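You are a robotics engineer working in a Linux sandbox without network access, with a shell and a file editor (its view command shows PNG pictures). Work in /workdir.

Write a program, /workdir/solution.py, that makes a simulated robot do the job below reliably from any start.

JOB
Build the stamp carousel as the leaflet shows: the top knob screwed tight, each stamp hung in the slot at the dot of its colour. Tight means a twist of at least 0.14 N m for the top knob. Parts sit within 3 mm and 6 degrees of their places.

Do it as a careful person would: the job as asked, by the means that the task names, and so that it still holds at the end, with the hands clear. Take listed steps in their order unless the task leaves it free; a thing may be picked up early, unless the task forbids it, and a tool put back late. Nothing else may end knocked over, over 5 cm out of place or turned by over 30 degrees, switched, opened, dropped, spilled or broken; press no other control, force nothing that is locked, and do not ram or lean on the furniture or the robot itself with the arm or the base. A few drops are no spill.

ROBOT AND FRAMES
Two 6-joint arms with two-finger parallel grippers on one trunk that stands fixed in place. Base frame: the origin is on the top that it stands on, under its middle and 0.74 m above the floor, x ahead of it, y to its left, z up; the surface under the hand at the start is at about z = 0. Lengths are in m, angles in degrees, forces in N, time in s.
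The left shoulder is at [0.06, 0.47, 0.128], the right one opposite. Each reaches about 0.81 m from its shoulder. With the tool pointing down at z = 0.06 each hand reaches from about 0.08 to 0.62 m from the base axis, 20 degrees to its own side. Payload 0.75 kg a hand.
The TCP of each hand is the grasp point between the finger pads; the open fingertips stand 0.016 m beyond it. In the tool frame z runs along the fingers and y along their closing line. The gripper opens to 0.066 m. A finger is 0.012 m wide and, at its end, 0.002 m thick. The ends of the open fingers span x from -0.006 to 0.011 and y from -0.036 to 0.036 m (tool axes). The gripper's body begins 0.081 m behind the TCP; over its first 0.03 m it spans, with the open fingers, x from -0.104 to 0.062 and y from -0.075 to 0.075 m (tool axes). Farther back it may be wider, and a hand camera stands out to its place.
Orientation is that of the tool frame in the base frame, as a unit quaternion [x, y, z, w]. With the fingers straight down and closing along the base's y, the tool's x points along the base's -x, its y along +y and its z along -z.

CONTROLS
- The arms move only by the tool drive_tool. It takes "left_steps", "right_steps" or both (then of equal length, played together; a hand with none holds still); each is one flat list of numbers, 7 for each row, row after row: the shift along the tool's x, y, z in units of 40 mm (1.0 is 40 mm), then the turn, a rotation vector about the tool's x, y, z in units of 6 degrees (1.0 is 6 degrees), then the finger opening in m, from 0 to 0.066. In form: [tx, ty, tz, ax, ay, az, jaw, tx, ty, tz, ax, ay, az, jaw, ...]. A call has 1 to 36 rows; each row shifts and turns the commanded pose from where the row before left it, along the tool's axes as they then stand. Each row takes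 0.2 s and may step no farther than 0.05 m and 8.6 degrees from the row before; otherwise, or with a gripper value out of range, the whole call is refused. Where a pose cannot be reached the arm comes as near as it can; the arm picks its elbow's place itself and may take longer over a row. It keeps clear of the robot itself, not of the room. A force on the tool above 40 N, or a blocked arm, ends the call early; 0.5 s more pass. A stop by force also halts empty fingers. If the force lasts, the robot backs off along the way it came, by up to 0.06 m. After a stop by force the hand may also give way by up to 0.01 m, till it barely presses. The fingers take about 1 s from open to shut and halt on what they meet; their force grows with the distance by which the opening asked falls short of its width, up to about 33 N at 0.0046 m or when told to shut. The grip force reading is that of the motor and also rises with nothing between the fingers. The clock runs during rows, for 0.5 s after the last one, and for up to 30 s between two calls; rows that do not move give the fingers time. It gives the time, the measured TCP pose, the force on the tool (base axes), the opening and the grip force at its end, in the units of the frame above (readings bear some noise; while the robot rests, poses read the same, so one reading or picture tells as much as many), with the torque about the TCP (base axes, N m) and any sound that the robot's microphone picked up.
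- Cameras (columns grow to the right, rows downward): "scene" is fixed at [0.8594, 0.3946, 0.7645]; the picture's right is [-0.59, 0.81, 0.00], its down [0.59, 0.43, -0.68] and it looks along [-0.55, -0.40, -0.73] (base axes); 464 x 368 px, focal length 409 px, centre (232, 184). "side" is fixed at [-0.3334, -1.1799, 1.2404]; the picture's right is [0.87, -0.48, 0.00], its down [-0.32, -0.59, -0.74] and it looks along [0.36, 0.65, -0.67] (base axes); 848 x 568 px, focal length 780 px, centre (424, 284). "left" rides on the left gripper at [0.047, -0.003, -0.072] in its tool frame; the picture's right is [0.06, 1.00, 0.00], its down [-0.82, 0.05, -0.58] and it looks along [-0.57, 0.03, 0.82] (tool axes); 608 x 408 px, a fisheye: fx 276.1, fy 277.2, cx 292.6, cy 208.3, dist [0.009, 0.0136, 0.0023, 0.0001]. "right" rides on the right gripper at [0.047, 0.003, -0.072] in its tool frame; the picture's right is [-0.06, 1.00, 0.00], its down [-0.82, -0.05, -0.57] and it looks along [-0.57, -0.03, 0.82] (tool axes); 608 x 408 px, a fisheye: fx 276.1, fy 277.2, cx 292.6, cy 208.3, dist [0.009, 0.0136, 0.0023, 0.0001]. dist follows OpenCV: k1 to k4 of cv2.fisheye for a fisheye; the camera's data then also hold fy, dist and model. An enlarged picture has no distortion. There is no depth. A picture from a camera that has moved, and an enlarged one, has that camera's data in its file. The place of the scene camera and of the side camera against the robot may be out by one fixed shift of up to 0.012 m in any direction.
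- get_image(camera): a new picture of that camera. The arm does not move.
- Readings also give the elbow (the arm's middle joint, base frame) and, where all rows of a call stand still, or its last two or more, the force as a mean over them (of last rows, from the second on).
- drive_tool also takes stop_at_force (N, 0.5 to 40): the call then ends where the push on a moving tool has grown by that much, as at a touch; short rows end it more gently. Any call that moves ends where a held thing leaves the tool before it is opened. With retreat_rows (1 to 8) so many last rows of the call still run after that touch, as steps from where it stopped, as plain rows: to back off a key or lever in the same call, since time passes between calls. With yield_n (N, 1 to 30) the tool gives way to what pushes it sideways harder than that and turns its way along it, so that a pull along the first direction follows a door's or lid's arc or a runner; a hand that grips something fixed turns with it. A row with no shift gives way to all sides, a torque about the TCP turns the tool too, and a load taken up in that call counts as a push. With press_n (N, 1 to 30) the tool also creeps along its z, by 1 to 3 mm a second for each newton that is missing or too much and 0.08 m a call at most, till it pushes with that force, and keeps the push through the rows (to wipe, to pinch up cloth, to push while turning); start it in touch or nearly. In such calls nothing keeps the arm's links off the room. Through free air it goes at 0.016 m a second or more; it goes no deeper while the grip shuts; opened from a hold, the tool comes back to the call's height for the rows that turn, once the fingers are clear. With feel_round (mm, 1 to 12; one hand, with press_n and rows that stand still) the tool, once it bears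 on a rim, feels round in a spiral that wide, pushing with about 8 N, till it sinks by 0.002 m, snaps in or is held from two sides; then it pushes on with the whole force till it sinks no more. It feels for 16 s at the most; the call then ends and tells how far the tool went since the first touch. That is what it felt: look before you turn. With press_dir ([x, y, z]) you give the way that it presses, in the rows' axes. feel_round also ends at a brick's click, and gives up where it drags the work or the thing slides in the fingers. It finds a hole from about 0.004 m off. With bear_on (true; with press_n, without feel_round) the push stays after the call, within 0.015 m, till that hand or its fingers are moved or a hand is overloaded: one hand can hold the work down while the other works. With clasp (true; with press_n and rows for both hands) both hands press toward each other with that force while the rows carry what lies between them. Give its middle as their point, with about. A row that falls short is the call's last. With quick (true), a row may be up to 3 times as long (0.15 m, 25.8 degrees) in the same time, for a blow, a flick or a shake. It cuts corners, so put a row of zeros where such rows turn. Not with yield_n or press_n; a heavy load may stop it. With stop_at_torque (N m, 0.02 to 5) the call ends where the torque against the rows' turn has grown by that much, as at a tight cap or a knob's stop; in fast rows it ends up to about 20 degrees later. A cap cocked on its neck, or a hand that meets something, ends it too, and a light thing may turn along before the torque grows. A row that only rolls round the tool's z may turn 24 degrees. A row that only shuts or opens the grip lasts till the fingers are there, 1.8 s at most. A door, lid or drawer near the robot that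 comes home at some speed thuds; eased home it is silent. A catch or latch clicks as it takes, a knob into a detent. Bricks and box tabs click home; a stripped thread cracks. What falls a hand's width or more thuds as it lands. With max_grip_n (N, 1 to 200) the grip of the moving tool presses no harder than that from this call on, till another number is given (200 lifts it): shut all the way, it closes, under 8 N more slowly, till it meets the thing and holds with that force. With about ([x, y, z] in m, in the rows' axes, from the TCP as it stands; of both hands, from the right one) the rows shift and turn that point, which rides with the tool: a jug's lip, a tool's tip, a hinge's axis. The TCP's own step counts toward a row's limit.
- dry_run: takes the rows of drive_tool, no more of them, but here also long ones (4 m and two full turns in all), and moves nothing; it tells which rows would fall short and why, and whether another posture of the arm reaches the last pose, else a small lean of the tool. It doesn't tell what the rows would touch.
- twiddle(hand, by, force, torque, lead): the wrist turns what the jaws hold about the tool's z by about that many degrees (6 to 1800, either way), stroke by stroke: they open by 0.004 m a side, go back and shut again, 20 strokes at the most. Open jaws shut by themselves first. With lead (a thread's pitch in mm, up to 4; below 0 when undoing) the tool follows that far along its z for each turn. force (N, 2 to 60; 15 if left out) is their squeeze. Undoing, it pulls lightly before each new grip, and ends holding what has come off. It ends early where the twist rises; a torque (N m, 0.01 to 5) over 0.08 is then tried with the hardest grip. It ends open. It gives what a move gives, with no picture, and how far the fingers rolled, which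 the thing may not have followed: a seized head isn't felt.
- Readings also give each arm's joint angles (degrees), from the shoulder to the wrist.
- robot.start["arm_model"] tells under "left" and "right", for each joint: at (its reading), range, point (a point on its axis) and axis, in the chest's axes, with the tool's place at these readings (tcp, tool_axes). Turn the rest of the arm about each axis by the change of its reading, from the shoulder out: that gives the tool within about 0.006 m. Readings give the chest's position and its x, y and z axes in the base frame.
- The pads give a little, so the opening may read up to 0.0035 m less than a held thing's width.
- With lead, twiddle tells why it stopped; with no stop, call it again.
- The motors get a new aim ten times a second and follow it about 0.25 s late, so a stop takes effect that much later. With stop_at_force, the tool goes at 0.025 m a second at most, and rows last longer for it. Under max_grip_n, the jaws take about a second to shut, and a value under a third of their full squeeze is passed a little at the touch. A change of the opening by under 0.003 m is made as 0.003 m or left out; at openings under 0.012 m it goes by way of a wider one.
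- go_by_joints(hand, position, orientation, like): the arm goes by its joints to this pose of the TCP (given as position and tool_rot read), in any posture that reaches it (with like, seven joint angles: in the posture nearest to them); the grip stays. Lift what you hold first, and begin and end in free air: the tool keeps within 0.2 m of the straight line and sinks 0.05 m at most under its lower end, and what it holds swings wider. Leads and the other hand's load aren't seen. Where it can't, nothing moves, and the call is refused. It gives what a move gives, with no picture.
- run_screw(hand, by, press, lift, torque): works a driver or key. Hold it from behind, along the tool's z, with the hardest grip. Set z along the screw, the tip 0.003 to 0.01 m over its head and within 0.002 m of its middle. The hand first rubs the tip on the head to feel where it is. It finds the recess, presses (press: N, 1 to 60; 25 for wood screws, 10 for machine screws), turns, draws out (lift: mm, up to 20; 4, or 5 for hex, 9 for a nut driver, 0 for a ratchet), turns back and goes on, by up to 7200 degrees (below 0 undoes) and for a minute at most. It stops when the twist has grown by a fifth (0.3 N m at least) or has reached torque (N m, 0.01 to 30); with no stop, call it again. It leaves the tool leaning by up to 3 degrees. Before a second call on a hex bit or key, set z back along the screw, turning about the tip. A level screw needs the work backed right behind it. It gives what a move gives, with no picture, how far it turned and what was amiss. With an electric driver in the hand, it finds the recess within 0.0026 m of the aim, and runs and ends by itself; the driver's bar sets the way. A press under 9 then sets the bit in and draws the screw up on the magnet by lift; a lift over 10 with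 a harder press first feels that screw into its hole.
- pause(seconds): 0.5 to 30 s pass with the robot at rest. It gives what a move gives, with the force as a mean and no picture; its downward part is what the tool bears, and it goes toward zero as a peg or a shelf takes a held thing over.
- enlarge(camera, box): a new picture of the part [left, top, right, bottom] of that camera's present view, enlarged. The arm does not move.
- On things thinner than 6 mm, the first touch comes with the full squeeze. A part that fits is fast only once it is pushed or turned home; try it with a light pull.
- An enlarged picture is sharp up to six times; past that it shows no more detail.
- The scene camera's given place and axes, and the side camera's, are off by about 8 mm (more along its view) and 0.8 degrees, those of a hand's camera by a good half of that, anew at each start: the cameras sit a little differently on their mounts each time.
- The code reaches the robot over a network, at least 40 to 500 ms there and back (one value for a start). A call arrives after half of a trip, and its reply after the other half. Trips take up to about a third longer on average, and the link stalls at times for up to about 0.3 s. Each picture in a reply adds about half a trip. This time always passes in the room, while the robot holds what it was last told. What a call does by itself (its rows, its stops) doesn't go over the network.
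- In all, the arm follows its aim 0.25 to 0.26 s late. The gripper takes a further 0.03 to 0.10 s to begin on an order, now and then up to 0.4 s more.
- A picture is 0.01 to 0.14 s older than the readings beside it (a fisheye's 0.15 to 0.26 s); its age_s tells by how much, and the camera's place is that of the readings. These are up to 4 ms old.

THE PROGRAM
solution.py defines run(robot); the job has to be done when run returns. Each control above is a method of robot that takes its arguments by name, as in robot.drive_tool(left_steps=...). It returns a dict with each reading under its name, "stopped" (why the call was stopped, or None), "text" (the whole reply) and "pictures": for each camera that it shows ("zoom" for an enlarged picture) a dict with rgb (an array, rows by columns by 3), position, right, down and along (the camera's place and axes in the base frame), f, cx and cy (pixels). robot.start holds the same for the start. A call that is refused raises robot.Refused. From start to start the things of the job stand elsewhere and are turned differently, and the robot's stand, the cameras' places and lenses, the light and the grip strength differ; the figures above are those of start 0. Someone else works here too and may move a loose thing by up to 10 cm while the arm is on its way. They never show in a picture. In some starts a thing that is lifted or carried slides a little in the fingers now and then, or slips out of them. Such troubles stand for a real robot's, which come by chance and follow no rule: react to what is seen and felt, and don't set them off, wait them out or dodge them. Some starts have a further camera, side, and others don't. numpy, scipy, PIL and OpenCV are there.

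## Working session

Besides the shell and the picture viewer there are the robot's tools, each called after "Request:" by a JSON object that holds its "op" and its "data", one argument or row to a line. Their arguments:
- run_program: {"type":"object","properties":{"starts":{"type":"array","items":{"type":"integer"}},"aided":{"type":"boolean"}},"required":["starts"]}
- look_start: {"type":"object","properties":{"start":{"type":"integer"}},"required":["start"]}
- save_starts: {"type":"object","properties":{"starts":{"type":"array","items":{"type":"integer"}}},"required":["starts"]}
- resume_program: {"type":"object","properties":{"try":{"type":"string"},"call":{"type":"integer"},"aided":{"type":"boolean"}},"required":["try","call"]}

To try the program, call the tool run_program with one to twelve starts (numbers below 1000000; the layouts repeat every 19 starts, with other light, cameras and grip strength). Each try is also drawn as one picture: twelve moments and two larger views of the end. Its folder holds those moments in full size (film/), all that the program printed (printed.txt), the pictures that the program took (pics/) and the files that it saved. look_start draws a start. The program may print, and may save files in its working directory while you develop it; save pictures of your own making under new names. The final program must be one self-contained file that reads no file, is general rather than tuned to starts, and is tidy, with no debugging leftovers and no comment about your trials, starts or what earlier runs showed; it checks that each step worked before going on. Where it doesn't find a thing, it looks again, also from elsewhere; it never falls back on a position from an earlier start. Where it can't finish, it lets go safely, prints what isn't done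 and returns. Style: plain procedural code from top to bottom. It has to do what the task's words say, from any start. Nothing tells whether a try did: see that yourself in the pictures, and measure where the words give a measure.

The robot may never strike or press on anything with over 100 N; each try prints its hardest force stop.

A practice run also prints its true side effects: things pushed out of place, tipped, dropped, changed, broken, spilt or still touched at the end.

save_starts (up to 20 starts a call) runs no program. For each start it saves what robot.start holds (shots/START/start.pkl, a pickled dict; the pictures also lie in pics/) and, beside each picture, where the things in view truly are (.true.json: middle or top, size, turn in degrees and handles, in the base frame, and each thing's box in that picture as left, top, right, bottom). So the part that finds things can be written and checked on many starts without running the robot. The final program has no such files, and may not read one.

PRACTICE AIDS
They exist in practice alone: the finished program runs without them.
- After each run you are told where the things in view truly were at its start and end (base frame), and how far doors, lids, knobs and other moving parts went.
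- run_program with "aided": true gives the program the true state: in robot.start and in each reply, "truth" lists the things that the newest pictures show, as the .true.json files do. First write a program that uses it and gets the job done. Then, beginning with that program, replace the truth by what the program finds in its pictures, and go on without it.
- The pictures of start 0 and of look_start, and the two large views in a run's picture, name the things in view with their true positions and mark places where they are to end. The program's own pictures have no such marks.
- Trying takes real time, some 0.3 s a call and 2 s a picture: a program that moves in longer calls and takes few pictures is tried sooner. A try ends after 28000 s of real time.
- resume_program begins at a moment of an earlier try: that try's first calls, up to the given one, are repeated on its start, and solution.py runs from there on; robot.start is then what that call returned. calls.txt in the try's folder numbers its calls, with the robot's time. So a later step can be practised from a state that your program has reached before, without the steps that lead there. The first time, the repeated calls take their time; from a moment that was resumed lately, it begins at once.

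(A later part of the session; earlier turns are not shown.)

```bash
cd /workdir && cat src/e_find.py src/f_calib.py
```

```text
# ---------------------------------------------------------------- finding things

CELL, LAYER = 0.002, 0.006
TABLE_AREA = np.array([(0.04, -0.62), (0.72, 0.62)])
SEARCH_ORDER = ('leaflet', *BOARDS, 'foot', 'plate', 'dish', 'knob', 'collar', 'blue', 'green', 'purple', 'red', 'yellow',
                'orange', 'white', 'bearing', 'brown', 'column')


def plan_of(views, area):
    """A map of the area that is filled in, layer by layer, from the views."""
    x, y = (np.arange(low, high, CELL) for low, high in np.transpose(area))
    return dict(views=views, cells=np.dstack(np.meshgrid(x, y)), layers={}, paints={})


def layer_of(plan, index):
    """Edge directions and tints at one height. Only what is at this height agrees between the views."""
    if index not in plan['layers']:
        rows, columns = plan['cells'].shape[:2]
        sparse = cv2.resize(plan['cells'], (columns // 4, rows // 4), interpolation=cv2.INTER_LINEAR)
        points = np.dstack([sparse, np.full(sparse.shape[:2], index * LAYER)])
        total, weights = 0, 0.02
        for view in plan['views']:
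            sight = view['camera'][:3, 3] - points
            steepness = (unit(sight)[..., 2] ** 2 * 0.3 / np.linalg.norm(sight, axis=2)) ** 2
            spots = cv2.resize(np.dstack([project(view, points), steepness]).astype(np.float32), (columns, rows))
            weight = (sample(view['clear'], spots[..., :2]) * spots[..., 2])[..., None]
            total = total + weight * np.dstack([grain(sample(view['lab'], spots[..., :2]), 0.7, 1.2),
                                                tints(view, spots[..., :2])])
            weights = weights + weight
        plan['layers'][index] = cv2.GaussianBlur(total / weights, (0, 0), 0.8)
    return plan['layers'][index]


def stances(name):
    """The ways in which a thing can rest, as poses over the origin."""
    def spun(frame, step, end, start=0):
        return [turn(EZ * angle * DEG) @ frame for angle in np.arange(start, end, step)]

    if name == 'leaflet':
        return spun(pose(), 2, 31, -30)
    if name in BOARDS:
        return spun(pose(), 3, 46, -45)
    if name == 'foot':
        return [pose()]
    rest = pose(EZ * BOARD_TOP / 2)
    if name == 'plate':
        return spun(pose(EZ * SEATS[name]) if name in FITTED else rest, 5, 45)
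    radius, height = SECTIONS[kind(name)].max(0)
    result = [rest]
    if name in ('knob', 'dish'):
        result.append(rest @ pose(EZ * height) @ turn(EX * np.pi))
    if name not in ('bearing', 'dish'):
        slope = 4 * DEG if name in STAMPS else 0
        lying = pose(EZ * (radius + 2 * MM)) @ turn(EY * (np.pi / 2 + slope)) @ pose(-EZ * height / 2)
        result += spun(lying, 12, 180 if name in ('column', 'collar') else 360)
    return result


def gathered(image, points, values):
    """For each cell, the sum over the points around it of the image times the point's value."""
    cells = np.round(points[:, :2] / CELL).astype(int)
    half = np.abs(cells).max()
    kernel = np.zeros((2 * half + 1, 2 * half + 1), np.float32)
    np.add.at(kernel, (cells[:, 1] + half, cells[:, 0] + half), values)
    return cv2.filter2D(image.astype(np.float32), -1, kernel, borderType=cv2.BORDER_CONSTANT)


def likeness(plan, name, stance):
    """For each cell, how well the map matches the thing resting there."""
    points, tangents = outline(name, apply(inverse(stance), np.array([0.01, 0.0, 1.0])), CELL / 2)
    points, tangents = apply(stance, points), tangents @ stance[:3, :3].T
    flat = np.abs(tangents[:, 2]) < 0.5
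    points, values = points[flat], doubled(unit(np.cross(tangents[flat], EZ))) / flat.sum()
    layers = np.round(points[:, 2] / LAYER).astype(int)
    score = sum(gathered(layer_of(plan, index)[..., c], points[layers == index], values[layers == index, c])
                for index in np.unique(layers) for c in (0, 1))
    if name in PAINTS:
        points = apply(stance, patch(name))
        index = round(points[:, 2].mean() / LAYER)
        if (name, index) not in plan['paints']:
            plan['paints'][name, index] = paint_match(name, layer_of(plan, index)[..., 2:])
        score *= 0.2 + 0.8 * gathered(plan['paints'][name, index], points, 1 / len(points))
    return score


def free_cells(plan, name):
    """The cells in which a thing may be: a loose one is within reach, and not where another thing is."""
    points = np.dstack([plan['cells'], np.full(plan['cells'].shape[:2], 0.014)]).reshape(-1, 3)
    free = np.ones(len(points), bool)
    if name in STACK + STAMPS and name not in FITTED:
        free = np.min([np.linalg.norm((points - shoulder(hand))[:, :2], axis=1) for hand in SIDE], axis=0) < 0.64
        free &= robot_distances(points) > -0.01
        free[free] = distances(points[free], [other for other in WORLD if other != name and other not in BOARDS]) > 2 * MM
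    return free.reshape(plan['cells'].shape[:2])


def candidates(plan, name, count):
    """The most likely poses of a thing: so many standing, and as many lying if it can lie."""
    result, free = [], free_cells(plan, name)
    for lying in (False, True):
        ways = [stance for stance in stances(name) if is_lying(stance) == lying]
        if ways:
            scores = np.array([likeness(plan, name, stance) for stance in ways])
            best = scores.max(0) * free
            for _ in range(count):
                row, column = np.unravel_index(best.argmax(), best.shape)
                result.append(pose((*plan['cells'][row, column], 0)) @ ways[scores[:, row, column].argmax()])
                cv2.circle(best, (int(column), int(row)), 10, -1, -1)
    return result


def best_views(views, name, frame):
    """The few views that show most of the thing, and from nearest."""
    merits = [shown_edges(view, name, frame)[3] / np.linalg.norm(view['camera'][:3, 3] - frame[:3, 3]) ** 3
              for view in views]
    return [views[i] for i in np.argsort(merits)[::-1][:5] if merits[i] > 0.25 * max(merits)]


def off_board(point):
    """How far a point lies outside the nearest board's border, seen from above; negative on a board."""
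    gaps = [outside(*(np.abs(apply(inverse(WORLD[name]), point)[:2]) - BOARDS[name])) for name in BOARDS if name in WORLD]
    return min(gaps, default=1.0)


def resting(name, frame, support):
    """The nearest pose in which a thing rests on a level support."""
    radius, height = SECTIONS[kind(name)].max(0)
    centre, axis = middle(name, frame), frame[:3, 2]
    if not is_lying(frame):
        rise, level_axis = height / 2, EZ * np.sign(axis[2])
    elif name in STAMPS:
        rise, level_axis = 0.0135, unit(unit(axis * [1, 1, 0]) - 0.07 * EZ)
    else:
        rise, level_axis = radius, unit(axis * [1, 1, 0])
    return pose((*centre[:2], support + rise)) @ turn(np.cross(axis, level_axis)) @ pose(rotation=frame[:3, :3]) \
        @ pose(-EZ * height / 2)


def settled(name, frame):
    """The pose made level if it leans too little to be propped on a board's edge, and kept out of the table."""
    radius, height = SECTIONS[kind(name)].max(0)
    centre = middle(name, frame)
    if not is_lying(frame) and centre[2] < 0.06 and np.linalg.norm(frame[:2, 2]) < 0.6 * BOARD_TOP / (2 * radius):
        frame = resting(name, frame, centre[2] - height / 2)
    r, z = SECTIONS[kind(name)].T
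    lowest = (frame[2, 3] + z * frame[2, 2] - r * np.linalg.norm(frame[:2, 2])).min()
    return pose(EZ * max(0, -lowest)) @ frame


def variants(name, frame):
    """Poses to start a fit from, each with the spreads of its place and its tilt: level ones, then propped ones."""
    radius, height = SECTIONS[kind(name)].max(0)
    centre = pose(middle(name, frame))
    if centre[2, 3] > 0.06:
        return [(frame, (4, 4, 4), (4, 4, 4))]
    gap = off_board(centre[:3, 3])
    frames = [frame] + [flipped(name, frame)] * (name in ('dish', 'knob') and not is_lying(frame))
    result = [(resting(name, resting(name, f, 0), BOARD_TOP * (gap < 5 * MM)), (20, 20, 1.5), (0.7, 0.7, 10)) for f in frames]
    if -6 * MM < gap < 4 * MM + max(radius, is_lying(frame) * height / 2):
        if name in ('bearing', 'dish', 'knob') and not is_lying(frame):
            frames += [centre @ turn(lean) @ inverse(centre) @ resting(name, f, BOARD_TOP / 2)
                       for f in frames for lean in ring(20 * DEG, 0, 5)[0]]
        result += [(f, (20, 20, 4), (10, 10, 10)) for f in frames]
    return result


def bore_darkness(frame, views, length=0.0):
    """How much darker the mouth of a bore looks than the face around it, at whichever end each view sees."""
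    total, weights = 0.0, 0.02
    for view in views:
        eye = apply(inverse(frame), view['camera'][:3, 3])
        end = length * (eye[2] > length / 2)
        shades = tints(view, project(view, apply(frame, np.vstack([ring(r, end, 8)[0] for r in (1.5 * MM, 6.7 * MM)]))))
        weight = unit(eye - EZ * end)[2] ** 2
        total, weights = total + weight * (np.median(shades[8:]) - np.median(shades[:8])), weights + weight
    return total / weights


def streaks(frame, views):
    """How much more the picture is streaked along the column within its outline than beside it."""
    total = 0.0
    for view in views:
        across = unit(np.cross(frame[:3, 2], view['camera'][:3, 3] - frame[:3, 3]))
        points = apply(frame, line(EZ * 0.006, EZ * 0.054, 0.004)[0])[:, None] + np.outer(np.arange(-18, 19, 2) * MM, across)
        pixels = project(view, points)
        normals = unit(project(view, points + 1e-4 * frame[:3, 2]) - pixels)[..., ::-1] * [1, -1]
        strength = (sample(view['grain'], pixels) * doubled(normals)).sum(-1).mean(0)
        total += strength[4:-4].mean() - np.r_[strength[:3], strength[-3:]].mean()
    return total / max(len(views), 1)


def refine_column(guess, views):
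    """The mirroring column has a faint outline and false edges, so its streaks and its dark bore count too."""
    def merit(frame):
        darkness = np.clip(bore_darkness(frame, views, 0.06), 0, 0.8)
        return quality('column', frame, views) + (0.5 * streaks(frame, views) + 0.1 * darkness - 0.1 if is_lying(frame)
                                                  else 0.5 * darkness - 0.15)

    centre, side = pose(middle('column', guess)), np.cross(EZ, guess[:3, 2])
    frames = [fit('column', start, views, shift, tilt, reaches) for start, shift, tilt in variants('column', guess)
              for reaches in ((8, 5, 3, 2, 1.2, 0.7), (3, 2, 1.2, 0.7))]
    if is_lying(guess) and max(quality('column', frame, views) for frame in frames) > 0.18:
        for aside, angle in product(np.arange(-12, 13, 3) * MM, np.array([-7, 0, 7]) * DEG):
            start, shift, tilt = variants('column', pose(side * aside) @ centre @ turn(EZ * angle) @ inverse(centre) @ guess)[0]
            frames.append(fit('column', start, views, shift, tilt, (3, 3, 2, 1.2, 0.7)))
    frame = max(frames, key=lambda frame: merit(frame) - 0.1 * (0.05 < abs(frame[2, 2]) < 0.995))
    return merit(frame), settled('column', frame)


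def refine(name, guess, views, reach):
    """The quality and the pose of the best fit of a resting thing that is within about reach (mm) of the guess."""
    reaches = [r for r in (8, 5, 3, 2, 1.2, 0.7) if r <= reach]
    if name == 'column':
        return refine_column(guess, views)
    if name not in STACK + STAMPS:
        frame = fit(name, guess, views, (20, 20, 0.5), (0.2, 0.2, 5), reaches)
        return quality(name, frame, views), frame
    fits = [(fit(name, start, views, shift, tilt, reaches), 0.9 if tilt[0] > 1 and is_lying(guess) else 1)
            for start, shift, tilt in variants(name, guess)]
    frames = [frame for frame, _ in sorted(fits, key=lambda pair: -pair[1] * evidence(name, pair[0], views))]
    if name == 'knob' and any(frame[2, 2] < -0.5 for frame in frames):
        boss_up = bore_darkness(next(frame for frame in frames if frame[2, 2] < -0.5), views) > 0.25
        frames.sort(key=lambda frame: (frame[2, 2] < 0) != boss_up)
    return quality(name, frames[0], views), settled(name, frames[0])


def find(plan, name):
    """The pose of a thing in the mapped area, or None."""
    fits = [refine(name, guess, best_views(plan['views'], name, guess), 8)
            for guess in candidates(plan, name, 2 if name in PAINTS and name != 'column' else 5)]
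    merit, frame = max(fits, key=lambda pair: pair[0])
    return frame if merit > 0.3 else None


def find_all(views, names):
    """Enters these things in WORLD, the most striking first, and returns those that were not found."""
    plan = plan_of(views, TABLE_AREA)
    for name in names:
        WORLD.pop(name, None)
    for name in sorted(names, key=SEARCH_ORDER.index):
        frame = find(plan, name)
        if frame is not None:
            WORLD[name] = frame
    return [name for name in names if name not in WORLD]


# ---------------------------------------------------------------- calibrating the arms

ARM_SPREAD = np.r_[np.array([0.5, 0.5, 0.5, 2, 2, 2]) * DEG, np.array([5, 3, 2]) * MM, np.array([0.5, 0.5, 0.2]) * DEG,
                   np.full(3, 0.1) * MM, np.full(3, 0.2) * DEG]
FINGERTIPS = pose((0.004, 0, 0.008))


def sighting(view, name, frame):
    """A thing's pose as one camera sees it, with a matrix that scales an error of it by how surely it is seen."""
    match = match_edges(view, name, frame, 1.5 * MM)
    trust = 0.1 * match['weight'] / (match['blur'] ** 2 + match['gap'] ** 2)
    spread = np.linalg.inv(match['slope'].T @ (match['slope'] * trust[:, None]) + np.eye(6))
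    spread += np.diag(np.r_[np.full(3, 0.2 * MM), np.full(3, 0.1 * DEG)] ** 2)
    return dict(view=view, name=name, seen=inverse(view['camera']) @ frame,
                scale=np.linalg.inv(np.linalg.cholesky(spread)))


def adjust(sightings, landmarks):
    """Fits the errors of both arms to the sightings. A sighting that disagrees with the rest counts little.

    landmarks holds a pose and its spread for each name. Returns the sightings that agree."""
    hands, names = list(ARMS), list(landmarks)
    views = {id(s['view']): s['view'] for s in sightings}
    spread = np.concatenate([ARM_SPREAD] * len(hands) + [landmarks[name][1] for name in names])

    def unpack(x):
        arms, things = np.split(x * spread, [len(ARM_SPREAD) * len(hands)])
        arms = dict(zip(hands, arms.reshape(len(hands), -1)))
        mounts = {hand: nudge(FINGERTIPS, arms[hand][12:]) @ inverse(FINGERTIPS) @ ARMS[hand]['mount'] for hand in hands}
        return arms, mounts, {name: nudge(landmarks[name][0], step) for name, step in zip(names, things.reshape(-1, 6))}

    def misses(x):
        arms, mounts, frames = unpack(x)
        cameras = {key: true_tool(view['hand'], view['q'], arms[view['hand']]) @ mounts[view['hand']]
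                   for key, view in views.items()}
        return np.array([s['scale'] @ difference(frames[s['name']], cameras[id(s['view'])] @ s['seen'])
                         for s in sightings])

    x = np.zeros(len(spread))
    for k, hand in enumerate(hands):
        x[k * len(ARM_SPREAD):][:12] = ARMS[hand]['errors'] / ARM_SPREAD[:12]
    for tolerance in (100, 30, 10, 5, 3, 3):
        miss = misses(x)
        slope = np.stack([(misses(x + 1e-4 * e) - miss).ravel() / 1e-4 for e in np.eye(len(x))], 1)
        step = np.zeros(len(x))
        for _ in range(10):
            left = ((miss + (slope @ step).reshape(-1, 6)) ** 2).sum(1)
            trust = np.repeat(1 / (1 + left / tolerance ** 2), 6)
            step = -np.linalg.solve(slope.T @ (slope * trust[:, None]) + np.eye(len(x)),
                                    slope.T @ (trust * miss.ravel()) + x)
        x += step
    agreeing = [s for s, miss in zip(sightings, misses(x)) if np.linalg.norm(miss) < 8]
    arms, mounts, _ = unpack(x)
    for hand in hands:
        ARMS[hand].update(errors=arms[hand][:12], mount=mounts[hand])
    return agreeing


def level(frame, height):
    """The upright pose at this height that is nearest to the frame."""
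    return pose((*frame[:2, 3], height)) @ turn(EZ * np.arctan2(frame[1, 0], frame[0, 0]))


def calibrate_roughly(views):
    """Calibrates on the large things, which each picture shows well enough by itself."""
    found = {name: [] for name in ('foot', 'plate', *BOARDS)}
    for view in views:
        plan = plan_of([view], TABLE_AREA)
        for name in found:
            for guess in candidates(plan, name, 2):
                frame = fit(name, guess, [view], 20, (4, 4, 10), (12, 8, 6, 4, 3, 2, 2))
                support, share = edge_support(view, name, frame)
                if support > 0.72 and share > 0.5:
                    found[name].append((view, frame))
                    break
    sightings, landmarks = [], {}
    for name, seen in found.items():
        if seen:
            places = np.array([frame[:2, 3] for _, frame in seen])
            near = np.linalg.norm(places[:, None] - places, axis=2) < 0.06
            chief = near.sum(1).argmax()
            home = level(seen[chief][1], BOARD_TOP if name == 'plate' else 0)
            height = 3 if name == 'plate' else 0.3
            landmarks[name] = home, np.r_[np.array([50, 50, height]) * MM, np.array([0.1, 0.1, 20]) * DEG]
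            for (view, frame), keep in zip(seen, near[chief]):
                if keep:
                    slots = np.round(difference(frame, home)[5] / (45 * DEG)) if name == 'plate' else 0
                    sightings.append(sighting(view, name, frame @ turn(EZ * slots * 45 * DEG)))
    agreeing = adjust(sightings, landmarks) if sightings else []
    for view in views:
        place_camera(view)
    return agreeing, landmarks


def calibrate_finely(views, large):
    """Adds every small thing in WORLD to the sightings of the large ones and calibrates again."""
    sightings, landmarks = large
    for name in STAMPS + ('bearing', 'collar', 'dish', 'knob'):
        if name in WORLD:
            frame = WORLD[name]
            _, shift, tilt = variants(name, frame)[-1]
            landmarks[name] = frame, np.r_[np.array(shift) * MM, np.array(tilt) * DEG]
            for view in views:
                if np.linalg.norm(view['camera'][:3, 3] - frame[:3, 3]) < 0.55:
                    seen = fit(name, frame, [view], 5, 2, (3, 2, 1.2))
                    support, share = edge_support(view, name, seen)
                    if support > 0.55 and share > 0.9:
                        sightings.append(sighting(view, name, seen))
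    adjust(sightings, landmarks)
    for view in views:
        place_camera(view)
```

```bash
cd /workdir && cat src/g_room.py src/h_survey.py src/i_carousel.py
```

```text
# ---------------------------------------------------------------- room to move

WORLD = {}  # The pose of each thing that is known and not in a hand.
LOOSE_THINGS_TOP = 0.09

# Cylinders (radius, bottom, top) in mm that enclose each thing.
HULLS = {name: np.array(parts) * MM for name, parts in {
    'foot': [(60, 0, 13), (40, 0, 16), (15, 0, 18), (4, 0, 167)], 'column': [(11, 0, 60)], 'bearing': [(16, 0, 10)],
    'plate': [(80, 0, 7), (13, 0, 24)], 'collar': [(10, 0, 20)], 'dish': [(27, 0, 16), (8, 0, 20)],
    'knob': [(9, 0, 6), (15, 6, 22)], 'stamp': [(15, 0, 16), (4.5, 0, 64), (12, 44, 64)]}.items()}


def frame_of(name):
    for hand, arm in ARMS.items():
        if arm['load'] == name:
            return tool_now(hand) @ arm['held']
    return WORLD[name]


def outside(*excesses):
    """Signed distance from a shape that is bounded in several directions at right angles."""
    excesses = np.array(excesses)
    return np.linalg.norm(np.maximum(excesses, 0), axis=0) + np.minimum(excesses.max(0), 0)


def distances(points, names):
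    """How far each point is from the nearest of these things."""
    result = np.ones(len(points))
    for name in names:
        x, y, z = apply(inverse(WORLD[name]), points).T
        if name in BOARDS:
            gaps = [outside(np.abs(x) - BOARDS[name][0], np.abs(y) - BOARDS[name][1], z - BOARD_TOP)]
        elif name == 'leaflet':
            before = (z * LEAFLET_LEAN - (x + LEAFLET_DEPTH / 2) * LEAFLET_HEIGHT) / np.hypot(LEAFLET_LEAN, LEAFLET_HEIGHT)
            gaps = [outside(np.max([before, z - LEAFLET_HEIGHT, x - LEAFLET_DEPTH / 2], axis=0),
                            np.abs(y) - LEAFLET_WIDTH / 2) - 6 * MM]
        else:
            gaps = [outside(np.hypot(x, y) - radius, np.maximum(bottom - z, z - top))
                    for radius, bottom, top in HULLS[kind(name)]]
        result = np.min([result] + gaps, axis=0)
    return result


def hand_spheres(width):
    """Middles (tool frame) and radii of spheres that cover the fingers, the gripper's body and its camera."""
    sections = np.array([(16, -1, 9, 0, 2), (-15, -13, 15, 3, 16), (-55, -23, 18, 9, 33), (-80, -25, 20, 9, 40)])
    spheres = []
    for z in (16, 10, 3, -5, -15, -27, -40, -55, -70):
        x_low, x_high, y_in, y_out = (np.interp(-z, -sections[:, 0], column) for column in sections.T[1:])
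        spheres += [(x, side * (y + width / 2 / MM), z, 0) for x in np.linspace(x_low, x_high, 3)
                    for y in (y_in, y_out) for side in (1, -1)]
    spheres += [(x, y, z, 10) for x in np.linspace(-94, 52, 9) for y in np.linspace(-65, 65, 8) for z in (-91, -115)
                if z == -91 or abs(y) > 60 or x < -90 or x > 50]
    spheres += [(47, 0, -76, 16), (0, 0, -150, 55), (0, 0, -200, 45)]
    return np.array(spheres) * MM


def load_spheres(name, held):
    points = np.vstack([ring(r, height, max(8, int(r / 0.002)))[0] for radius, bottom, top in HULLS[kind(name)]
                        for r in np.arange(radius, 0.003, -0.013)
                        for height in np.linspace(bottom, top, 2 + int((top - bottom) / 0.015))])
    return np.column_stack([apply(held, points), np.zeros(len(points))])


def robot_distances(points):
    """Distances from the trunk and the arms' stands."""
    gaps = [np.hypot(points[:, 0], points[:, 1]) - 0.062]
    for hand in SIDE:
        away = np.linalg.norm(points[:, :2] - shoulder(hand)[:2], axis=1)
        gaps += [outside(away - 0.105, points[:, 2] - 0.025), outside(away - 0.075, points[:, 2] - 0.18)]
    return np.min(gaps, axis=0)


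def room(hand, q, spheres, names):
    """The least gap between the arm, at these readings, and the table, the robot and the named things."""
    tool = true_tool(hand, q)
    forearm = apply(links(hand, q)[1], np.outer([0.1, 0.17, 0.24], EX))
    points, radii = np.vstack([apply(tool, spheres[:, :3]), forearm]), np.r_[spheres[:, 3], np.full(3, 0.045)]
    near = [name for name in names if name == 'leaflet' or np.linalg.norm(WORLD[name][:2, 3] - tool[:2, 3]) < 0.3]
    return (np.min([distances(points, near), robot_distances(points), points[:, 2]], axis=0) - radii).min()


def carried_spheres(hand):
    arm = ARMS[hand]
    spheres = hand_spheres(max(arm['jaw'], arm['width']))
    return np.vstack([spheres, load_spheres(arm['load'], arm['held'])]) if arm['load'] else spheres


def raised(hand, tool, height):
    """The tool pose lifted to at least this height, drawn in toward the shoulder if need be."""
    inward = unit((shoulder(hand) - tool[:3, 3]) * [1, 1, 0])
    for drawn in (0, 0.03, 0.06, 0.1, 0.15, -0.05, -0.1) if height > tool[2, 3] else ():
        result = pose(EZ * (height - tool[2, 3]) + drawn * inward) @ tool
        if joints_for(hand, result) is not None:
            return result
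    return tool


def route(hand, goal):
    """Joint angles along a way up, over and down to the goal that keeps clear of everything, or None."""
    start, spheres = tool_now(hand), carried_spheres(hand)
    if joints_for(hand, goal) is None:
        return None
    gaps = [room(hand, q, spheres, WORLD) for q in (ARMS[hand]['q'], joints_for(hand, goal))]
    if gaps[1] < 0:
        return None

    def clear(path, margin):
        """Near its ends, a way may be as tight as they are."""
        for q in [a + f * (b - a) for a, b in zip(path, path[1:]) for f in (0.5, 1)]:
            aways = [np.linalg.norm((true_tool(hand, q) - tool)[:3, 3]) for tool in (start, goal)]
            wanted = [min(gap + 0.7 * away, max(gap, 0) + 4 * abs(margin) * away) - 2 * MM for gap, away in zip(gaps, aways)]
            if room(hand, q, spheres, WORLD) < min(margin, *wanted):
                return False
        return True

    least = max(start[2, 3], goal[2, 3]) - 5 * MM
    if np.linalg.norm(goal[:2, 3] - start[:2, 3]) > 0.06:
        least = max(least, LOOSE_THINGS_TOP + max(tool[2, 3] - apply(tool, spheres[:, :3])[:, 2].min()
                                                  for tool in (start, goal)))
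    ways = []
    for height in np.arange(least, 0.37, 0.04):
        first, second = raised(hand, start, height), raised(hand, goal, height)
        legs = [[] if first is start else straight_path(hand, start, first),
                swing_path(hand, ARMS[hand]['q'] if first is start else joints_for(hand, first), joints_for(hand, second)),
                [] if second is goal else straight_path(hand, second, goal)]
        if all(leg is not None for leg in legs):
            ways.append(legs)
    for margins in ((0.007, 0.02, 0.007), (min(gaps[0], 0.005) - 2 * MM, 0.01, min(gaps[1], 0.005) - 2 * MM)):
        for legs in ways:
            if all(map(clear, legs, margins)):
                return sum(legs, [])
    return None


def run_path(robot, hand, path, learn):
    if path is None:
        raise Trouble('there is no free way for the %s hand' % hand)
    if follow(robot, hand, path, learn)['stopped']:
        aim_is_lost(hand)
        raise Trouble('the %s hand met something on its way' % hand)


def travel(robot, hand, goal):
    run_path(robot, hand, route(hand, goal), True)


def slide(robot, hand, goal, stride=0.012, learn=True):
    """Moves slowly along a straight line and returns by how much the tool falls short."""
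    run_path(robot, hand, straight_path(hand, tool_now(hand), goal, stride), learn)
    return difference(tool_now(hand), goal)


def settle(robot, hand, goal, tolerance):
    """Slides to the goal, and again until the tool is over it within the tolerance."""
    for _ in range(4):
        short = slide(robot, hand, goal)
        if np.linalg.norm(short[:2]) < tolerance and abs(short[2]) < 1.5 * MM:
            break


def set_jaw(robot, hand, opening, **options):
    ARMS[hand]['jaw'] = opening
    return send(robot, hand, [ARMS[hand]['aim']] * 3, **options)


def strain(q):
    """A cost for postures near the ends of the joints' ranges or with a stretched arm."""
    return (np.maximum(0, np.r_[45 * DEG - q[2], q[2] - 150 * DEG, abs(q[3]) - 45 * DEG, 30 * DEG - q[4],
                                q[4] - 112 * DEG, abs(q[5]) - 120 * DEG] / (25 * DEG)) ** 2).sum() + 0.05 * abs(q[5])


# ---------------------------------------------------------------- looking round

# Tool x, y (toward the arm's own side), z, yaw and pitch for a look over one half of the table.
LOOKOUTS = ((0.17, 0.09, 0.31, -20, 0), (0.24, 0.17, 0.25, -55, 0), (0.31, 0.22, 0.31, -95, 0), (0.34, 0.33, 0.31, -90, 20),
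            (0.36, 0.30, 0.31, -165, 20), (0.24, 0.34, 0.31, 0, 20), (0.32, 0.20, 0.31, 70, 15))


def lookout(hand, x, y, z, yaw, pitch):
    return pointing_down((x, y * SIDE[hand], z), yaw * SIDE[hand] * DEG, pitch * DEG)


def parking_pose(hand):
    return lookout(hand, 0.27, 0.43, 0.31, -20, 0)


def park(robot, hand):
    if np.linalg.norm((tool_now(hand) - parking_pose(hand))[:3, 3]) > 0.03:
        travel(robot, hand, parking_pose(hand))


def raise_hands(robot):
    for hand in SIDE:
        set_up_arm(robot, hand)
        aim = ARMS[hand]['aim']
        inward = unit((shoulder(hand) - aim[:3, 3]) * [1, 1, 0])
        send(robot, hand, [pose(EZ * max(0, 0.3 - aim[2, 3]) + 0.1 * inward) @ aim])
        synchronise(robot, hand)
    for hand in SIDE:
        park(robot, hand)


def look_round(robot, hand, variation=0):
    """Pictures of the hand's half of the table; each variation takes them from other places."""
    park(robot, other_hand(hand))
    ARMS[hand]['jaw'] = OPEN
    views, shift = [], np.array([0.04, -0.04, 0, 25, 5]) * (0, 1, -1)[variation % 3]
    for spot in LOOKOUTS:
        path = route(hand, lookout(hand, *(spot + shift)))
        if path:
            run_path(robot, hand, path, True)
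            views.append(look(robot, hand))
    park(robot, hand)
    return views


def survey(robot):
    """Calibrates both arms and finds everything on the table."""
    views = []
    for hand in SIDE:
        own = look_round(robot, hand)
        calibrate_mount(hand, own)
        for view in own:
            place_camera(view)
        learn_table_colour(hand, own)
        views += own
    large = calibrate_roughly(views)
    find_all(views, SEARCH_ORDER)
    calibrate_finely(views, large)
    for name in WORLD:
        WORLD[name] = refine(name, WORLD[name], best_views(views, name, WORLD[name]), 3)[1]
    if 'plate' in WORLD:
        read_dots(views)


def review(views, current):
    """Checks each thing against new pictures and looks for those that have gone; current is the part in work."""
    base = base_part()
    if 'foot' in WORLD and locate_carousel(WORLD[base], views) is None:
        guesses = candidates(plan_of(views, TABLE_AREA), base, 4)
        if not any(locate_carousel(guess, best_views(views, base, guess)) is not None for guess in guesses):
            return False
    if 'foot' in WORLD and current != 'foot' and current not in FITTED and (current in STACK or 'plate' in FITTED):
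        note_part(current, best_views(views, current, place_of(current)))
    for name in [name for name in STACK + STAMPS if name in WORLD and name not in FITTED and not is_on_carousel(name)]:
        showing = best_views(views, name, WORLD[name])
        if showing and np.linalg.norm(showing[0]['camera'][:2, 3] - WORLD[name][:2, 3]) < 0.25:
            merit, WORLD[name] = refine(name, WORLD[name], showing, 5)
            if merit < 0.3:
                del WORLD[name]
    missing = [name for name in SEARCH_ORDER if name not in WORLD]
    find_all(views, missing)
    if 'plate' in WORLD and 'plate' not in FITTED and not is_on_carousel('plate') and 'plate' in missing:
        read_dots(views)
    return all(name in WORLD for name in ('foot', current))


def look_again(robot, current, variation):
    """Looks over the table, first with the hand that worked last, until the carousel and the part are found."""
    views = []
    for hand in sorted(SIDE, key=lambda hand: not ARMS[hand]['busy']):
        views += look_round(robot, hand, variation)
        if review(views, current):
            return
    raise Trouble('the %s cannot be found' % ('carousel' if current in WORLD else current))


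# ---------------------------------------------------------------- the carousel

SEATS = {'column': 0.02, 'bearing': 0.08, 'plate': 0.09, 'collar': 0.114, 'dish': 0.134, 'knob': 0.155}
HANG_RADIUS, HEAD_UNDERSIDE = 0.0618, 0.044
FITTED = []  # The parts that are on the carousel.
SLOTS = {}  # For each stamp, the number of its slot, counted from the plate's x.


def slot_place(plate, heading):
    """The pose of a stamp that hangs at this angle from the plate's x."""
    return plate @ turn(EZ * heading) @ pose((HANG_RADIUS, 0, PLATE_THICKNESS - HEAD_UNDERSIDE))


def place_of(name):
    if name in STAMPS:
        return slot_place(WORLD['plate'], SLOTS[name] * 45 * DEG)
    place = pose((*WORLD['foot'][:2, 3], SEATS[name]))
    return place @ pose(rotation=WORLD[name][:3, :3]) if name == 'plate' and name in FITTED else place


def move_carousel(point):
    """Notes that the rod stands at this point, with everything that is on it."""
    WORLD['foot'] = pose((*point[:2], 0))
    for name in FITTED:
        WORLD[name] = place_of(name)


def dot_misses(plate, views):
    """For each stamp and slot, how far the dot's colour is from the stamp's; zero where no view shows the dot."""
    misses = np.zeros((len(STAMPS), 8))
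    for slot, dot in enumerate(dot_middles()):
        shown = []
        for view in views:
            pixels = project(view, apply(plate, ring(3.5 * MM, 0, 10)[0] + dot))
            shown += list(tints(view, pixels)[sample(view['clear'], pixels) > 0.9])
        if len(shown) > 5:
            misses[:, slot] = [np.log(1 + paint_miss(name, np.median(shown, axis=0))) for name in STAMPS]
    return misses


def read_dots(views):
    """Notes which slot is whose. Until all its dots have been seen, the plate counts as not found."""
    misses = dot_misses(WORLD['plate'], best_views(views, 'plate', WORLD['plate']))
    if misses.any(0).all():
        SLOTS.update(zip(STAMPS, linear_sum_assignment(misses)[1]))
    else:
        del WORLD['plate']


def fit_plate(guess, views):
    """The pose of the plate on the rod. It has turned by whole slots only if its dots clearly say so."""
    fits = [fit('plate', guess @ turn(EZ * angle * DEG), views, (8, 8, 2), (1.5, 1.5, 10), (8, 5, 3, 2, 1.2, 0.7))
            for angle in (0, -11, 11, 22)]
    plate = max(fits, key=lambda frame: evidence('plate', frame, views))
    plate = plate @ turn(EZ * np.round(difference(plate, guess)[5] / (45 * DEG)) * 45 * DEG)
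    misses = dot_misses(plate, views)
    costs = [sum(misses[k, (SLOTS[name] + step) % 8] for k, name in enumerate(STAMPS)) + 4 * (step > 0) for step in range(8)]
    return plate @ turn(EZ * np.argmin(costs) * 45 * DEG)


def base_part():
    """The part by which the carousel is best seen from above."""
    return 'plate' if 'plate' in FITTED else 'foot'


def locate_carousel(guess, views):
    """Fits the carousel near the guess and notes where it is. Returns its base part's pose, or None."""
    name = base_part()
    hiding = FITTED[3:] if name == 'plate' else FITTED
    if np.linalg.norm(guess[:3, 3] - WORLD[name][:3, 3]) > 0.01:
        hiding = []
    views = [without(view, hiding + [arm['load'] for arm in ARMS.values() if arm['load']]) for view in views]
    frame = fit_plate(guess, views) if name == 'plate' else fit(name, guess, views, (10, 10, 1.5), 0.5, (8, 5, 3, 2, 1.2, 0.7))
    supports, shares = np.transpose([edge_support(view, name, frame) for view in views])
    if supports @ shares < 0.45 * max(shares.sum(), 0.1):
        return None
    WORLD[name] = frame
    move_carousel(frame[:3, 3])
    return frame


def check_carousel(robot, hand):
    frame = locate_carousel(WORLD[base_part()], [look(robot, hand)])
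    if frame is None:
        raise Trouble('the carousel is not where it was')
    return frame


def seen_on_carousel(name, views):
    """The part's pose if the views show it on the rod or in its slot, else None."""
    place = place_of(name)
    if name in STAMPS:
        shape, guesses = 'head', [place @ pose(EX * out * MM) for out in (0, 5, 10, 15)]
    else:
        shape, guesses = name, [pose(EZ * rise) @ place for rise in np.arange(0, ROD_TIP - place[2, 3], 0.005)]
    if name == 'plate':
        guesses = [guess @ turn(EZ * angle * DEG) for guess in guesses[::2] for angle in range(0, 45, 9)]
    fits = [fit(shape, guess, views, (1, 1, 4) if shape == name else (4, 4, 0.7), 1.5, (3, 2, 1.2, 0.7)) for guess in guesses]
    frame = max(fits, key=lambda frame: quality(name, frame, views, shape))
    if quality(name, frame, views, shape) < 0.3:
        return None
    return fit_plate(frame, views) if name == 'plate' else frame


def is_on_carousel(name):
    return name in WORLD and middle(name, WORLD[name])[2] > 0.048 and \
        np.linalg.norm((WORLD[name] - WORLD['foot'])[:2, 3]) < (0.085 if name in STAMPS else 0.006)


def note_part(name, views):
    """Notes where on the carousel the views show the part, and counts it as fitted if that is its place."""
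    frame = seen_on_carousel(name, views)
    if frame is None:
        if is_on_carousel(name):
            del WORLD[name]
        return
    WORLD[name] = frame
    height = EZ * HEAD_UNDERSIDE * (name in STAMPS)
    miss = apply(frame, height) - apply(place_of(name), height)
    if np.linalg.norm(miss[:2]) < 2.4 * MM and abs(miss[2]) < 2.5 * MM and name != 'knob':
        WORLD[name] = level(frame, frame[2, 3])
        FITTED.append(name)
        move_carousel(WORLD['foot'][:3, 3])
```

```bash
cd /workdir && cat src/j_plan.py src/k_handle.py
```

```text
# ---------------------------------------------------------------- choosing grips

# Where the pads take each thing: height on its axis, radius there, how far the fingertips reach past, and how wide
# they open for it (mm). A stamp is taken by its head, or by its neck where it lies in a tight corner.
GRIPS = {part: np.array(grip) * MM for part, grip in {
    'foot': (95, 4, 8, 44), 'column': (56, 11, 7, 38), 'bearing': (6, 16, 5, 48), 'plate': (17.5, 13, 7, 42),
    'collar': (12, 10, 7, 36), 'dish': (10, 27, 7, 66), 'knob': (11, 15, 7, 46), 'stamp': (56, 12, 6, 40),
    'neck': (29, 4.5, 4.5, 21)}.items()}
SLIGHT_LEANS = np.array([0, -15, 15, -28, 28, -42, 42]) * DEG
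STEEP_LEANS = np.array([-55, 55, -70, 70, -90, 90, -107, 107, -125, 125, -138, 138]) * DEG
EITHER_WAY_UP = ('column', 'bearing', 'collar')
STAND_OFF, LIFT, SLOT_RUN, SLOT_RISE = 0.06, EZ * 0.025, 0.042, 0.008


def hold(part, lean):
    """The thing's pose in the tool's frame when the fingers come at it leaning by this much from its axis."""
    height, _, depth, _ = GRIPS[part]
    if part != 'neck':
        to_end = height if abs(lean) < 90 * DEG else SECTIONS[part][:, 1].max() - height
        depth = min(depth, (to_end - 0.8 * MM - 5 * MM * abs(np.sin(lean))) / max(abs(np.cos(lean)), 0.5))
    across = 0.0 if part == 'knob' and lean == 0 else 0.0038
    return pose((across, 0, 0.016 - depth)) @ turn(-EY * (np.pi + lean)) @ pose(-EZ * height)


def opening_for(part):
    return GRIPS[part][3]


def best_pose(hand, name, part, frame, held, shifts=(LIFT,), penalty=lambda tool: 0):
    """The cost and the pose of the tool that holds the thing at the frame most easily, in any spin about its axis.

    The tool must also be able to back off, and to take the thing along each of the shifts. A grip that has been
    taken already may do with less room than one that is being planned."""
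    spheres, names = hand_spheres(opening_for(part)), [other for other in WORLD if other != name]
    if ARMS[hand]['load'] == name:
        spheres[:, 3] -= 1.8 * MM
    options = []
    for spin in np.arange(0, 360, 10) * DEG + np.arctan2(frame[2, 1], frame[2, 0]):
        tool = frame @ turn(EZ * spin) @ inverse(held)
        if abs(tool[2, 1]) < 0.52 and tool[2, 2] < -0.3 and joints_for(hand, tool) is not None:
            stops = [tool @ pose(-EZ * STAND_OFF * f) for f in (0, 0.3, 1)] + [pose(shift) @ tool for shift in shifts]
            qs = [joints_for(hand, stop) for stop in stops]
            if all(q is not None for q in qs):
                options.append((max(strain(q) for q in qs) + 6 * tool[2, 1] ** 2 + penalty(tool), tool, qs))
    best = np.inf, None
    for cost, tool, qs in sorted(options, key=lambda option: option[0]):
        if cost < best[0] and room(hand, qs[0], spheres, names) > 0.3 * MM:
            points = np.vstack([apply(true_tool(hand, q), spheres[:, :3]) for q in qs[:2]])
            gaps = np.minimum(distances(points, [other for other in names if other not in BOARDS]), robot_distances(points))
            gap = (gaps - np.tile(spheres[:, 3], 2)).min()
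            cost += max(0, 1 - gap / 0.012) ** 2
            if cost < best[0] and gap > 2 * MM and all(room(hand, q, spheres, names) > 1.5 * MM for q in qs[1:]):
                best = cost, tool
    return best


def hanging_pose(hand, name, place, held):
    """The cost and the pose of the tool that holds a stamp in a slot on the arm's side, with the camera outside."""
    facing = place[:3, 0] @ unit((shoulder(hand) - WORLD['foot'][:3, 3]) * [1, 1, 0])
    if facing < -0.1:
        return np.inf, None
    tool = place @ turn(EZ * (1.5 * np.pi - np.arctan2(held[1, 1], held[1, 0]))) @ inverse(held)
    outer = pose(place[:3, 0] * SLOT_RUN + EZ * SLOT_RISE) @ tool
    qs = [joints_for(hand, stop) for stop in (tool, outer, tool @ pose(-EZ * STAND_OFF))]
    spheres = hand_spheres(opening_for('stamp'))
    if any(q is None for q in qs) or room(hand, qs[0], spheres, FITTED[:len(STACK)]) < 0:
        return np.inf, None
    gap = room(hand, qs[1], np.vstack([spheres, load_spheres(name, held)]),
               [other for other in WORLD if other not in (name, 'foot', *FITTED)])
    cost = max(map(strain, qs)) + 2 * max(0, 1 - gap / 0.022) ** 2 + (1 - facing) ** 2
    return (cost, tool) if gap > 0.008 else (np.inf, None)


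def turn_costs(hand, name, held, count):
    """For so many places round the plate, the cost of entering a slot at one of them and turning it to another."""
    costs = np.array([hanging_pose(hand, name, slot_place(WORLD['plate'], 2 * np.pi * k / count), held)[0]
                      for k in range(count)])
    table = np.full((count, count), np.inf)
    for start in range(count):
        for step in range(-count // 4, count // 4 + 1):
            passed = costs[np.linspace(start, start + step, abs(step) + 1).round().astype(int) % count]
            table[start, (start + step) % count] = (passed[0] + passed.max() + passed[-1] + abs(step) / count) / 3
    return table


def next_turn(hand, name, held, count=72):
    """The cost, the slot and the angle of the next turn of the plate, which is made with the held stamp's neck.

    Turns by other empty slots bring the stamp's own slot to the hand; a turn by its own brings the next one."""
    waiting = [name] + [other for other in STAMPS if other != name and not is_on_carousel(other)]
    table = turn_costs(hand, name, held, count)
    tables = [np.roll(table, -SLOTS[slot] * count // 8, (0, 1)) for slot in waiting]
    further = np.zeros(count)
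    for own in (1, 0)[len(waiting) == 1:]:
        options = [tables[own] + np.minimum(further, 4)]
        for _ in range(6):
            further = np.min(options, axis=(0, 2))
            options[1:] = [other + 0.4 + further for other in tables[own + 1:]]
    first = np.array(options)[:, 0]
    slot, step = np.unravel_index(first.argmin(), first.shape)
    return first.min(), waiting[slot], ((step / count + 0.5) % 1 - 0.5) * 2 * np.pi


def threading_pose(hand, name, held):
    """The cost and the pose of the tool that holds a part in its place on the rod."""
    place = place_of(name)
    return best_pose(hand, name, name, place, held, [EZ * (ROD_TIP + 0.025 - place[2, 3])])


def ways_to_fit(name):
    """The cost of each grip in which the part can be put in its place."""
    ways = {}
    for hand in SIDE:
        for lean in SLIGHT_LEANS[:1 if name == 'knob' else None]:
            held = hold(kind(name), lean)
            if name in STAMPS:
                cost = 0.3 * next_turn(hand, name, held, 32)[0] + abs(lean)
            else:
                cost = threading_pose(hand, name, held)[0]
            if np.isfinite(cost):
                ways[hand, kind(name), lean] = cost, None
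    return ways


def free_spots(name):
    """A few roomy spots on the table or a board, well apart, where the thing can be put down."""
    radius = HULLS[kind(name)][:, 0].max()
    spots = np.array([(x, y, 0) for x in np.arange(0.14, 0.52, 0.015) for y in np.arange(-0.5, 0.51, 0.015)])
    names = [other for other in WORLD if other != name and other not in BOARDS]
    gaps = np.min([distances(spots + EZ * z, names) for z in (0.005, 0.05, 0.1)] + [robot_distances(spots) - 0.03], 0) - radius
    borders = np.array([off_board(spot) for spot in spots])
    reaches = np.hypot(spots[:, 0] - shoulder('left')[0], np.abs(spots[:, 1]) - shoulder('left')[1])
    merits = np.minimum(gaps, 0.08) + np.minimum(np.abs(borders), 0.05) - 0.3 * np.abs(reaches - 0.36)
    result = []
    for k in np.argsort(-merits):
        if gaps[k] > 0.03 and abs(borders[k]) > radius + 0.02 and all(np.linalg.norm(spots[k] - s) > 0.12 for s in result):
            result.append(spots[k] + EZ * BOARD_TOP * (borders[k] < 0))
    return result[:10]


def lying_at(name, spot, heading):
    return resting(name, pose(spot) @ turn(EZ * heading) @ turn(EY * np.pi / 2)
                   @ pose(-EZ * SECTIONS[kind(name)][:, 1].max() / 2), spot[2])


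def ways_to_hold(name, frame, shifts=(LIFT,)):
    """The cost and tool pose of each grip (hand, part, lean) that works on the thing at the frame."""
    hands = [hand for hand in SIDE if np.linalg.norm(frame[:3, 3] - shoulder(hand)) < 0.72]
    grips = [(hand, kind(name), lean) for hand in hands for lean in (*SLIGHT_LEANS, *STEEP_LEANS)]
    if name in STAMPS and is_lying(frame):
        grips += [(hand, 'neck', lean * DEG) for hand in hands for lean in (-90, 90, -107, 107)]
    ways = {grip: best_pose(grip[0], name, grip[1], frame, hold(*grip[1:]), shifts) for grip in grips}
    return {grip: way for grip, way in ways.items() if way[1] is not None}


def cheapest(first, second):
    """The cost and the grip of the easiest carry between two sets of ways."""
    return min(((first[grip][0] + second[grip][0] + 0.3 * np.sin(grip[2]) ** 2 + 0.5 * (grip[1] == 'neck'), grip)
                for grip in first if grip in second), default=(np.inf, None))


def next_carry(name):
    """The next carry on the way to the part's place: its grip, the tool's pose for it, and the pose in which the
    part has to be put down for a new grip (None if this grip will do)."""
    onward = [(0.0, None, ways_to_fit(name))]
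    if not onward[0][2]:
        raise Trouble('no hand reaches the place of the ' + name)
    starts = [WORLD[name]] + ([flipped(name, WORLD[name])] if name in EITHER_WAY_UP else [])
    starts = [(frame, ways_to_hold(name, frame)) for frame in starts]
    for stage in ('upright', 'lying', None):
        cost, frame, ways, grip, rest = min(
            ((further + carry[0], frame, ways, carry[1], rest) for frame, ways in starts
             for further, rest, there in onward for carry in [cheapest(ways, there)]), key=lambda option: option[0])
        if cost < (2.5 if stage == 'upright' else 3.5 if stage else np.inf):
            WORLD[name] = frame
            return grip, ways[grip][1], rest
        rests = []
        if stage == 'upright':
            spots = free_spots(name)
            rests = [pose(spot) for spot in spots]
        elif stage == 'lying' and name != 'plate':
            near = sorted(spots, key=lambda spot: np.linalg.norm(spot - WORLD[name][:3, 3]))[:4]
            rests = [lying_at(name, spot, heading) for spot in near for heading in np.arange(8) * 45 * DEG]
        for rest in rests:
            ways = ways_to_hold(name, rest)
            onward.append((1.2 + min(further + cheapest(ways, there)[0] for further, _, there in onward), rest, ways))
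    raise Trouble('there is no way to take the ' + name)


# ---------------------------------------------------------------- taking and setting down

def look_at(robot, hand, name, frame):
    if name in ('foot', 'plate'):
        return look(robot, hand)
    radius, height = SECTIONS[kind(name)].max(0)
    return look_closely(robot, hand, middle(name, frame), 1.15 * np.hypot(radius, height / 2) + 0.008)


def follow_thing(robot, hand, name, tool):
    """Looks at the thing again and returns the tool's pose, moved along with it."""
    before = WORLD[name]
    view = look_at(robot, hand, name, before)
    merit, frame = refine(name, before, [view], 8)
    if merit < 0.35 and edge_support(view, name, frame)[0] < 0.68:
        del WORLD[name]
        raise Trouble('the %s is not where it was' % name)
    WORLD[name] = frame
    if np.linalg.norm(middle(name, frame) - middle(name, before)) > 0.01 or frame[:3, 2] @ before[:3, 2] < 0.96:
        raise Trouble('the %s lies otherwise than it seemed' % name)
    centre = pose(middle(name, before))
    return pose(middle(name, frame)) @ turn(np.cross(before[:3, 2], frame[:3, 2])) @ inverse(centre) @ tool


def still_held(hand):
    arm = ARMS[hand]
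    return abs(arm['width'] + 2 * MM - 2 * GRIPS[arm['part']][1]) < 4 * MM


def slips(hand):
    """Poses in the tool's frame to which the load may have slid or turned between the pads."""
    arm = ARMS[hand]
    pads = pose(apply(arm['held'], EZ * GRIPS[arm['part']][0]))
    spins = (0, -8, 8, -16, 16, 23) if arm['load'] == 'plate' else (0,)
    tips = (0,) if arm['load'] == 'plate' else (0, -9, 9, -20, 20)
    return [pose(shift) @ pads @ turn(EY * tip * DEG) @ inverse(pads) @ arm['held'] @ turn(EZ * spin * DEG)
            for shift in np.array([(0, 0, 0), (0, 0, 5), (5, 0, 0), (-5, 0, 0)]) * MM for tip in tips for spin in spins]


def load_view(robot, hand):
    """A picture of the load, placed in the tool's frame."""
    name = ARMS[hand]['load']
    if not still_held(hand):
        raise Trouble('the %s is not in the fingers' % name)
    return dict(look_at(robot, hand, name, frame_of(name)), camera=ARMS[hand]['mount'])


def measure_load(robot, hand):
    """Measures how the thing sits in the fingers, and tells whether it could be made out."""
    arm, view = ARMS[hand], load_view(robot, hand)

    def fitted(start):
        frame = fit(arm['load'], start, [view], (2, 0.7, 2), (2, 4, 4), (3, 2, 1.2, 0.7, 0.5))
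        return edge_support(view, arm['load'], frame)[0], frame

    support, held = fitted(arm['held'])
    if support < 0.75:
        slipped = max(map(fitted, slips(hand)), key=lambda pair: pair[0])
        support, held = slipped if slipped[0] > support + 0.1 else (support, held)
    if support > 0.35:
        arm['held'] = held
    return support > 0.35


def check_load(robot, hand):
    if not measure_load(robot, hand):
        raise Trouble('the %s sits badly in the fingers' % ARMS[hand]['load'])


def grasp(robot, name, grip, tool):
    hand, part, _ = grip
    arm = ARMS[hand]
    park(robot, other_hand(hand))
    arm.update(part=part, jaw=opening_for(part), busy=True)
    ARMS[other_hand(hand)]['busy'] = False
    travel(robot, hand, tool @ pose(-EZ * STAND_OFF))
    tool = follow_thing(robot, hand, name, tool)
    slide(robot, hand, tool @ pose(-EZ * 0.024))
    tool = follow_thing(robot, hand, name, tool)
    slide(robot, hand, tool @ pose(-EZ * 0.008))
    settle(robot, hand, tool, 1.5 * MM)
    set_jaw(robot, hand, 0.0)
    arm.update(load=name, source=WORLD[name], held=inverse(tool_now(hand)) @ WORLD.pop(name))
    if not still_held(hand):
        let_go(robot, hand)
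        raise Trouble('the fingers missed the ' + name)


def grasp_from_above(robot, name, most_lean):
    """Takes a part that is on the carousel, and returns the hand."""
    ways = ways_to_hold(name, WORLD[name], [EZ * 0.008])
    grip = cheapest(ways, {grip: way for grip, way in ways.items() if abs(grip[2]) <= most_lean})[1]
    if grip is None:
        raise Trouble('there is no way to take the ' + name)
    grasp(robot, name, grip, ways[grip][1])
    return grip[0]


def back_off(robot, hand):
    set_jaw(robot, hand, opening_for(ARMS[hand]['part']))
    slide(robot, hand, tool_now(hand) @ pose(-EZ * STAND_OFF), 0.025)


def let_go(robot, hand):
    arm = ARMS[hand]
    WORLD[arm['load']] = frame_of(arm['load'])
    arm.update(load=None, way_out=None)
    back_off(robot, hand)


def aligned(hand, tool, frame):
    """The pose nearest to this one in which the tool holds its load along the frame's axis, at its origin."""
    load = tool @ ARMS[hand]['held']
    return pose(frame[:3, 3]) @ turn(np.cross(load[:3, 2], frame[:3, 2])) @ pose(-load[:3, 3]) @ tool


def put_down(robot, hand, rest):
    arm = ARMS[hand]
    tool = best_pose(hand, arm['load'], arm['part'], rest, arm['held'])[1]
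    if tool is None:
        raise Trouble('the %s cannot be put down in this grip' % arm['load'])
    travel(robot, hand, pose(LIFT) @ tool)
    measure_load(robot, hand)
    tool = aligned(hand, tool, rest)
    slide(robot, hand, pose(EZ * 0.005) @ tool)
    slide(robot, hand, pose(-EZ * 0.7 * MM) @ tool, learn=False)
    let_go(robot, hand)


def bring(robot, name):
    """Takes the part, by as many new grips as it needs, and returns the hand that holds it ready."""
    for _ in range(5):
        grip, tool, rest = next_carry(name)
        hand = grip[0]
        grasp(robot, name, grip, tool)
        slide(robot, hand, pose(LIFT) @ tool_now(hand))
        check_load(robot, hand)
        if rest is None:
            return hand
        put_down(robot, hand, rest)
    raise Trouble('the %s does not come into a good grip' % name)
```

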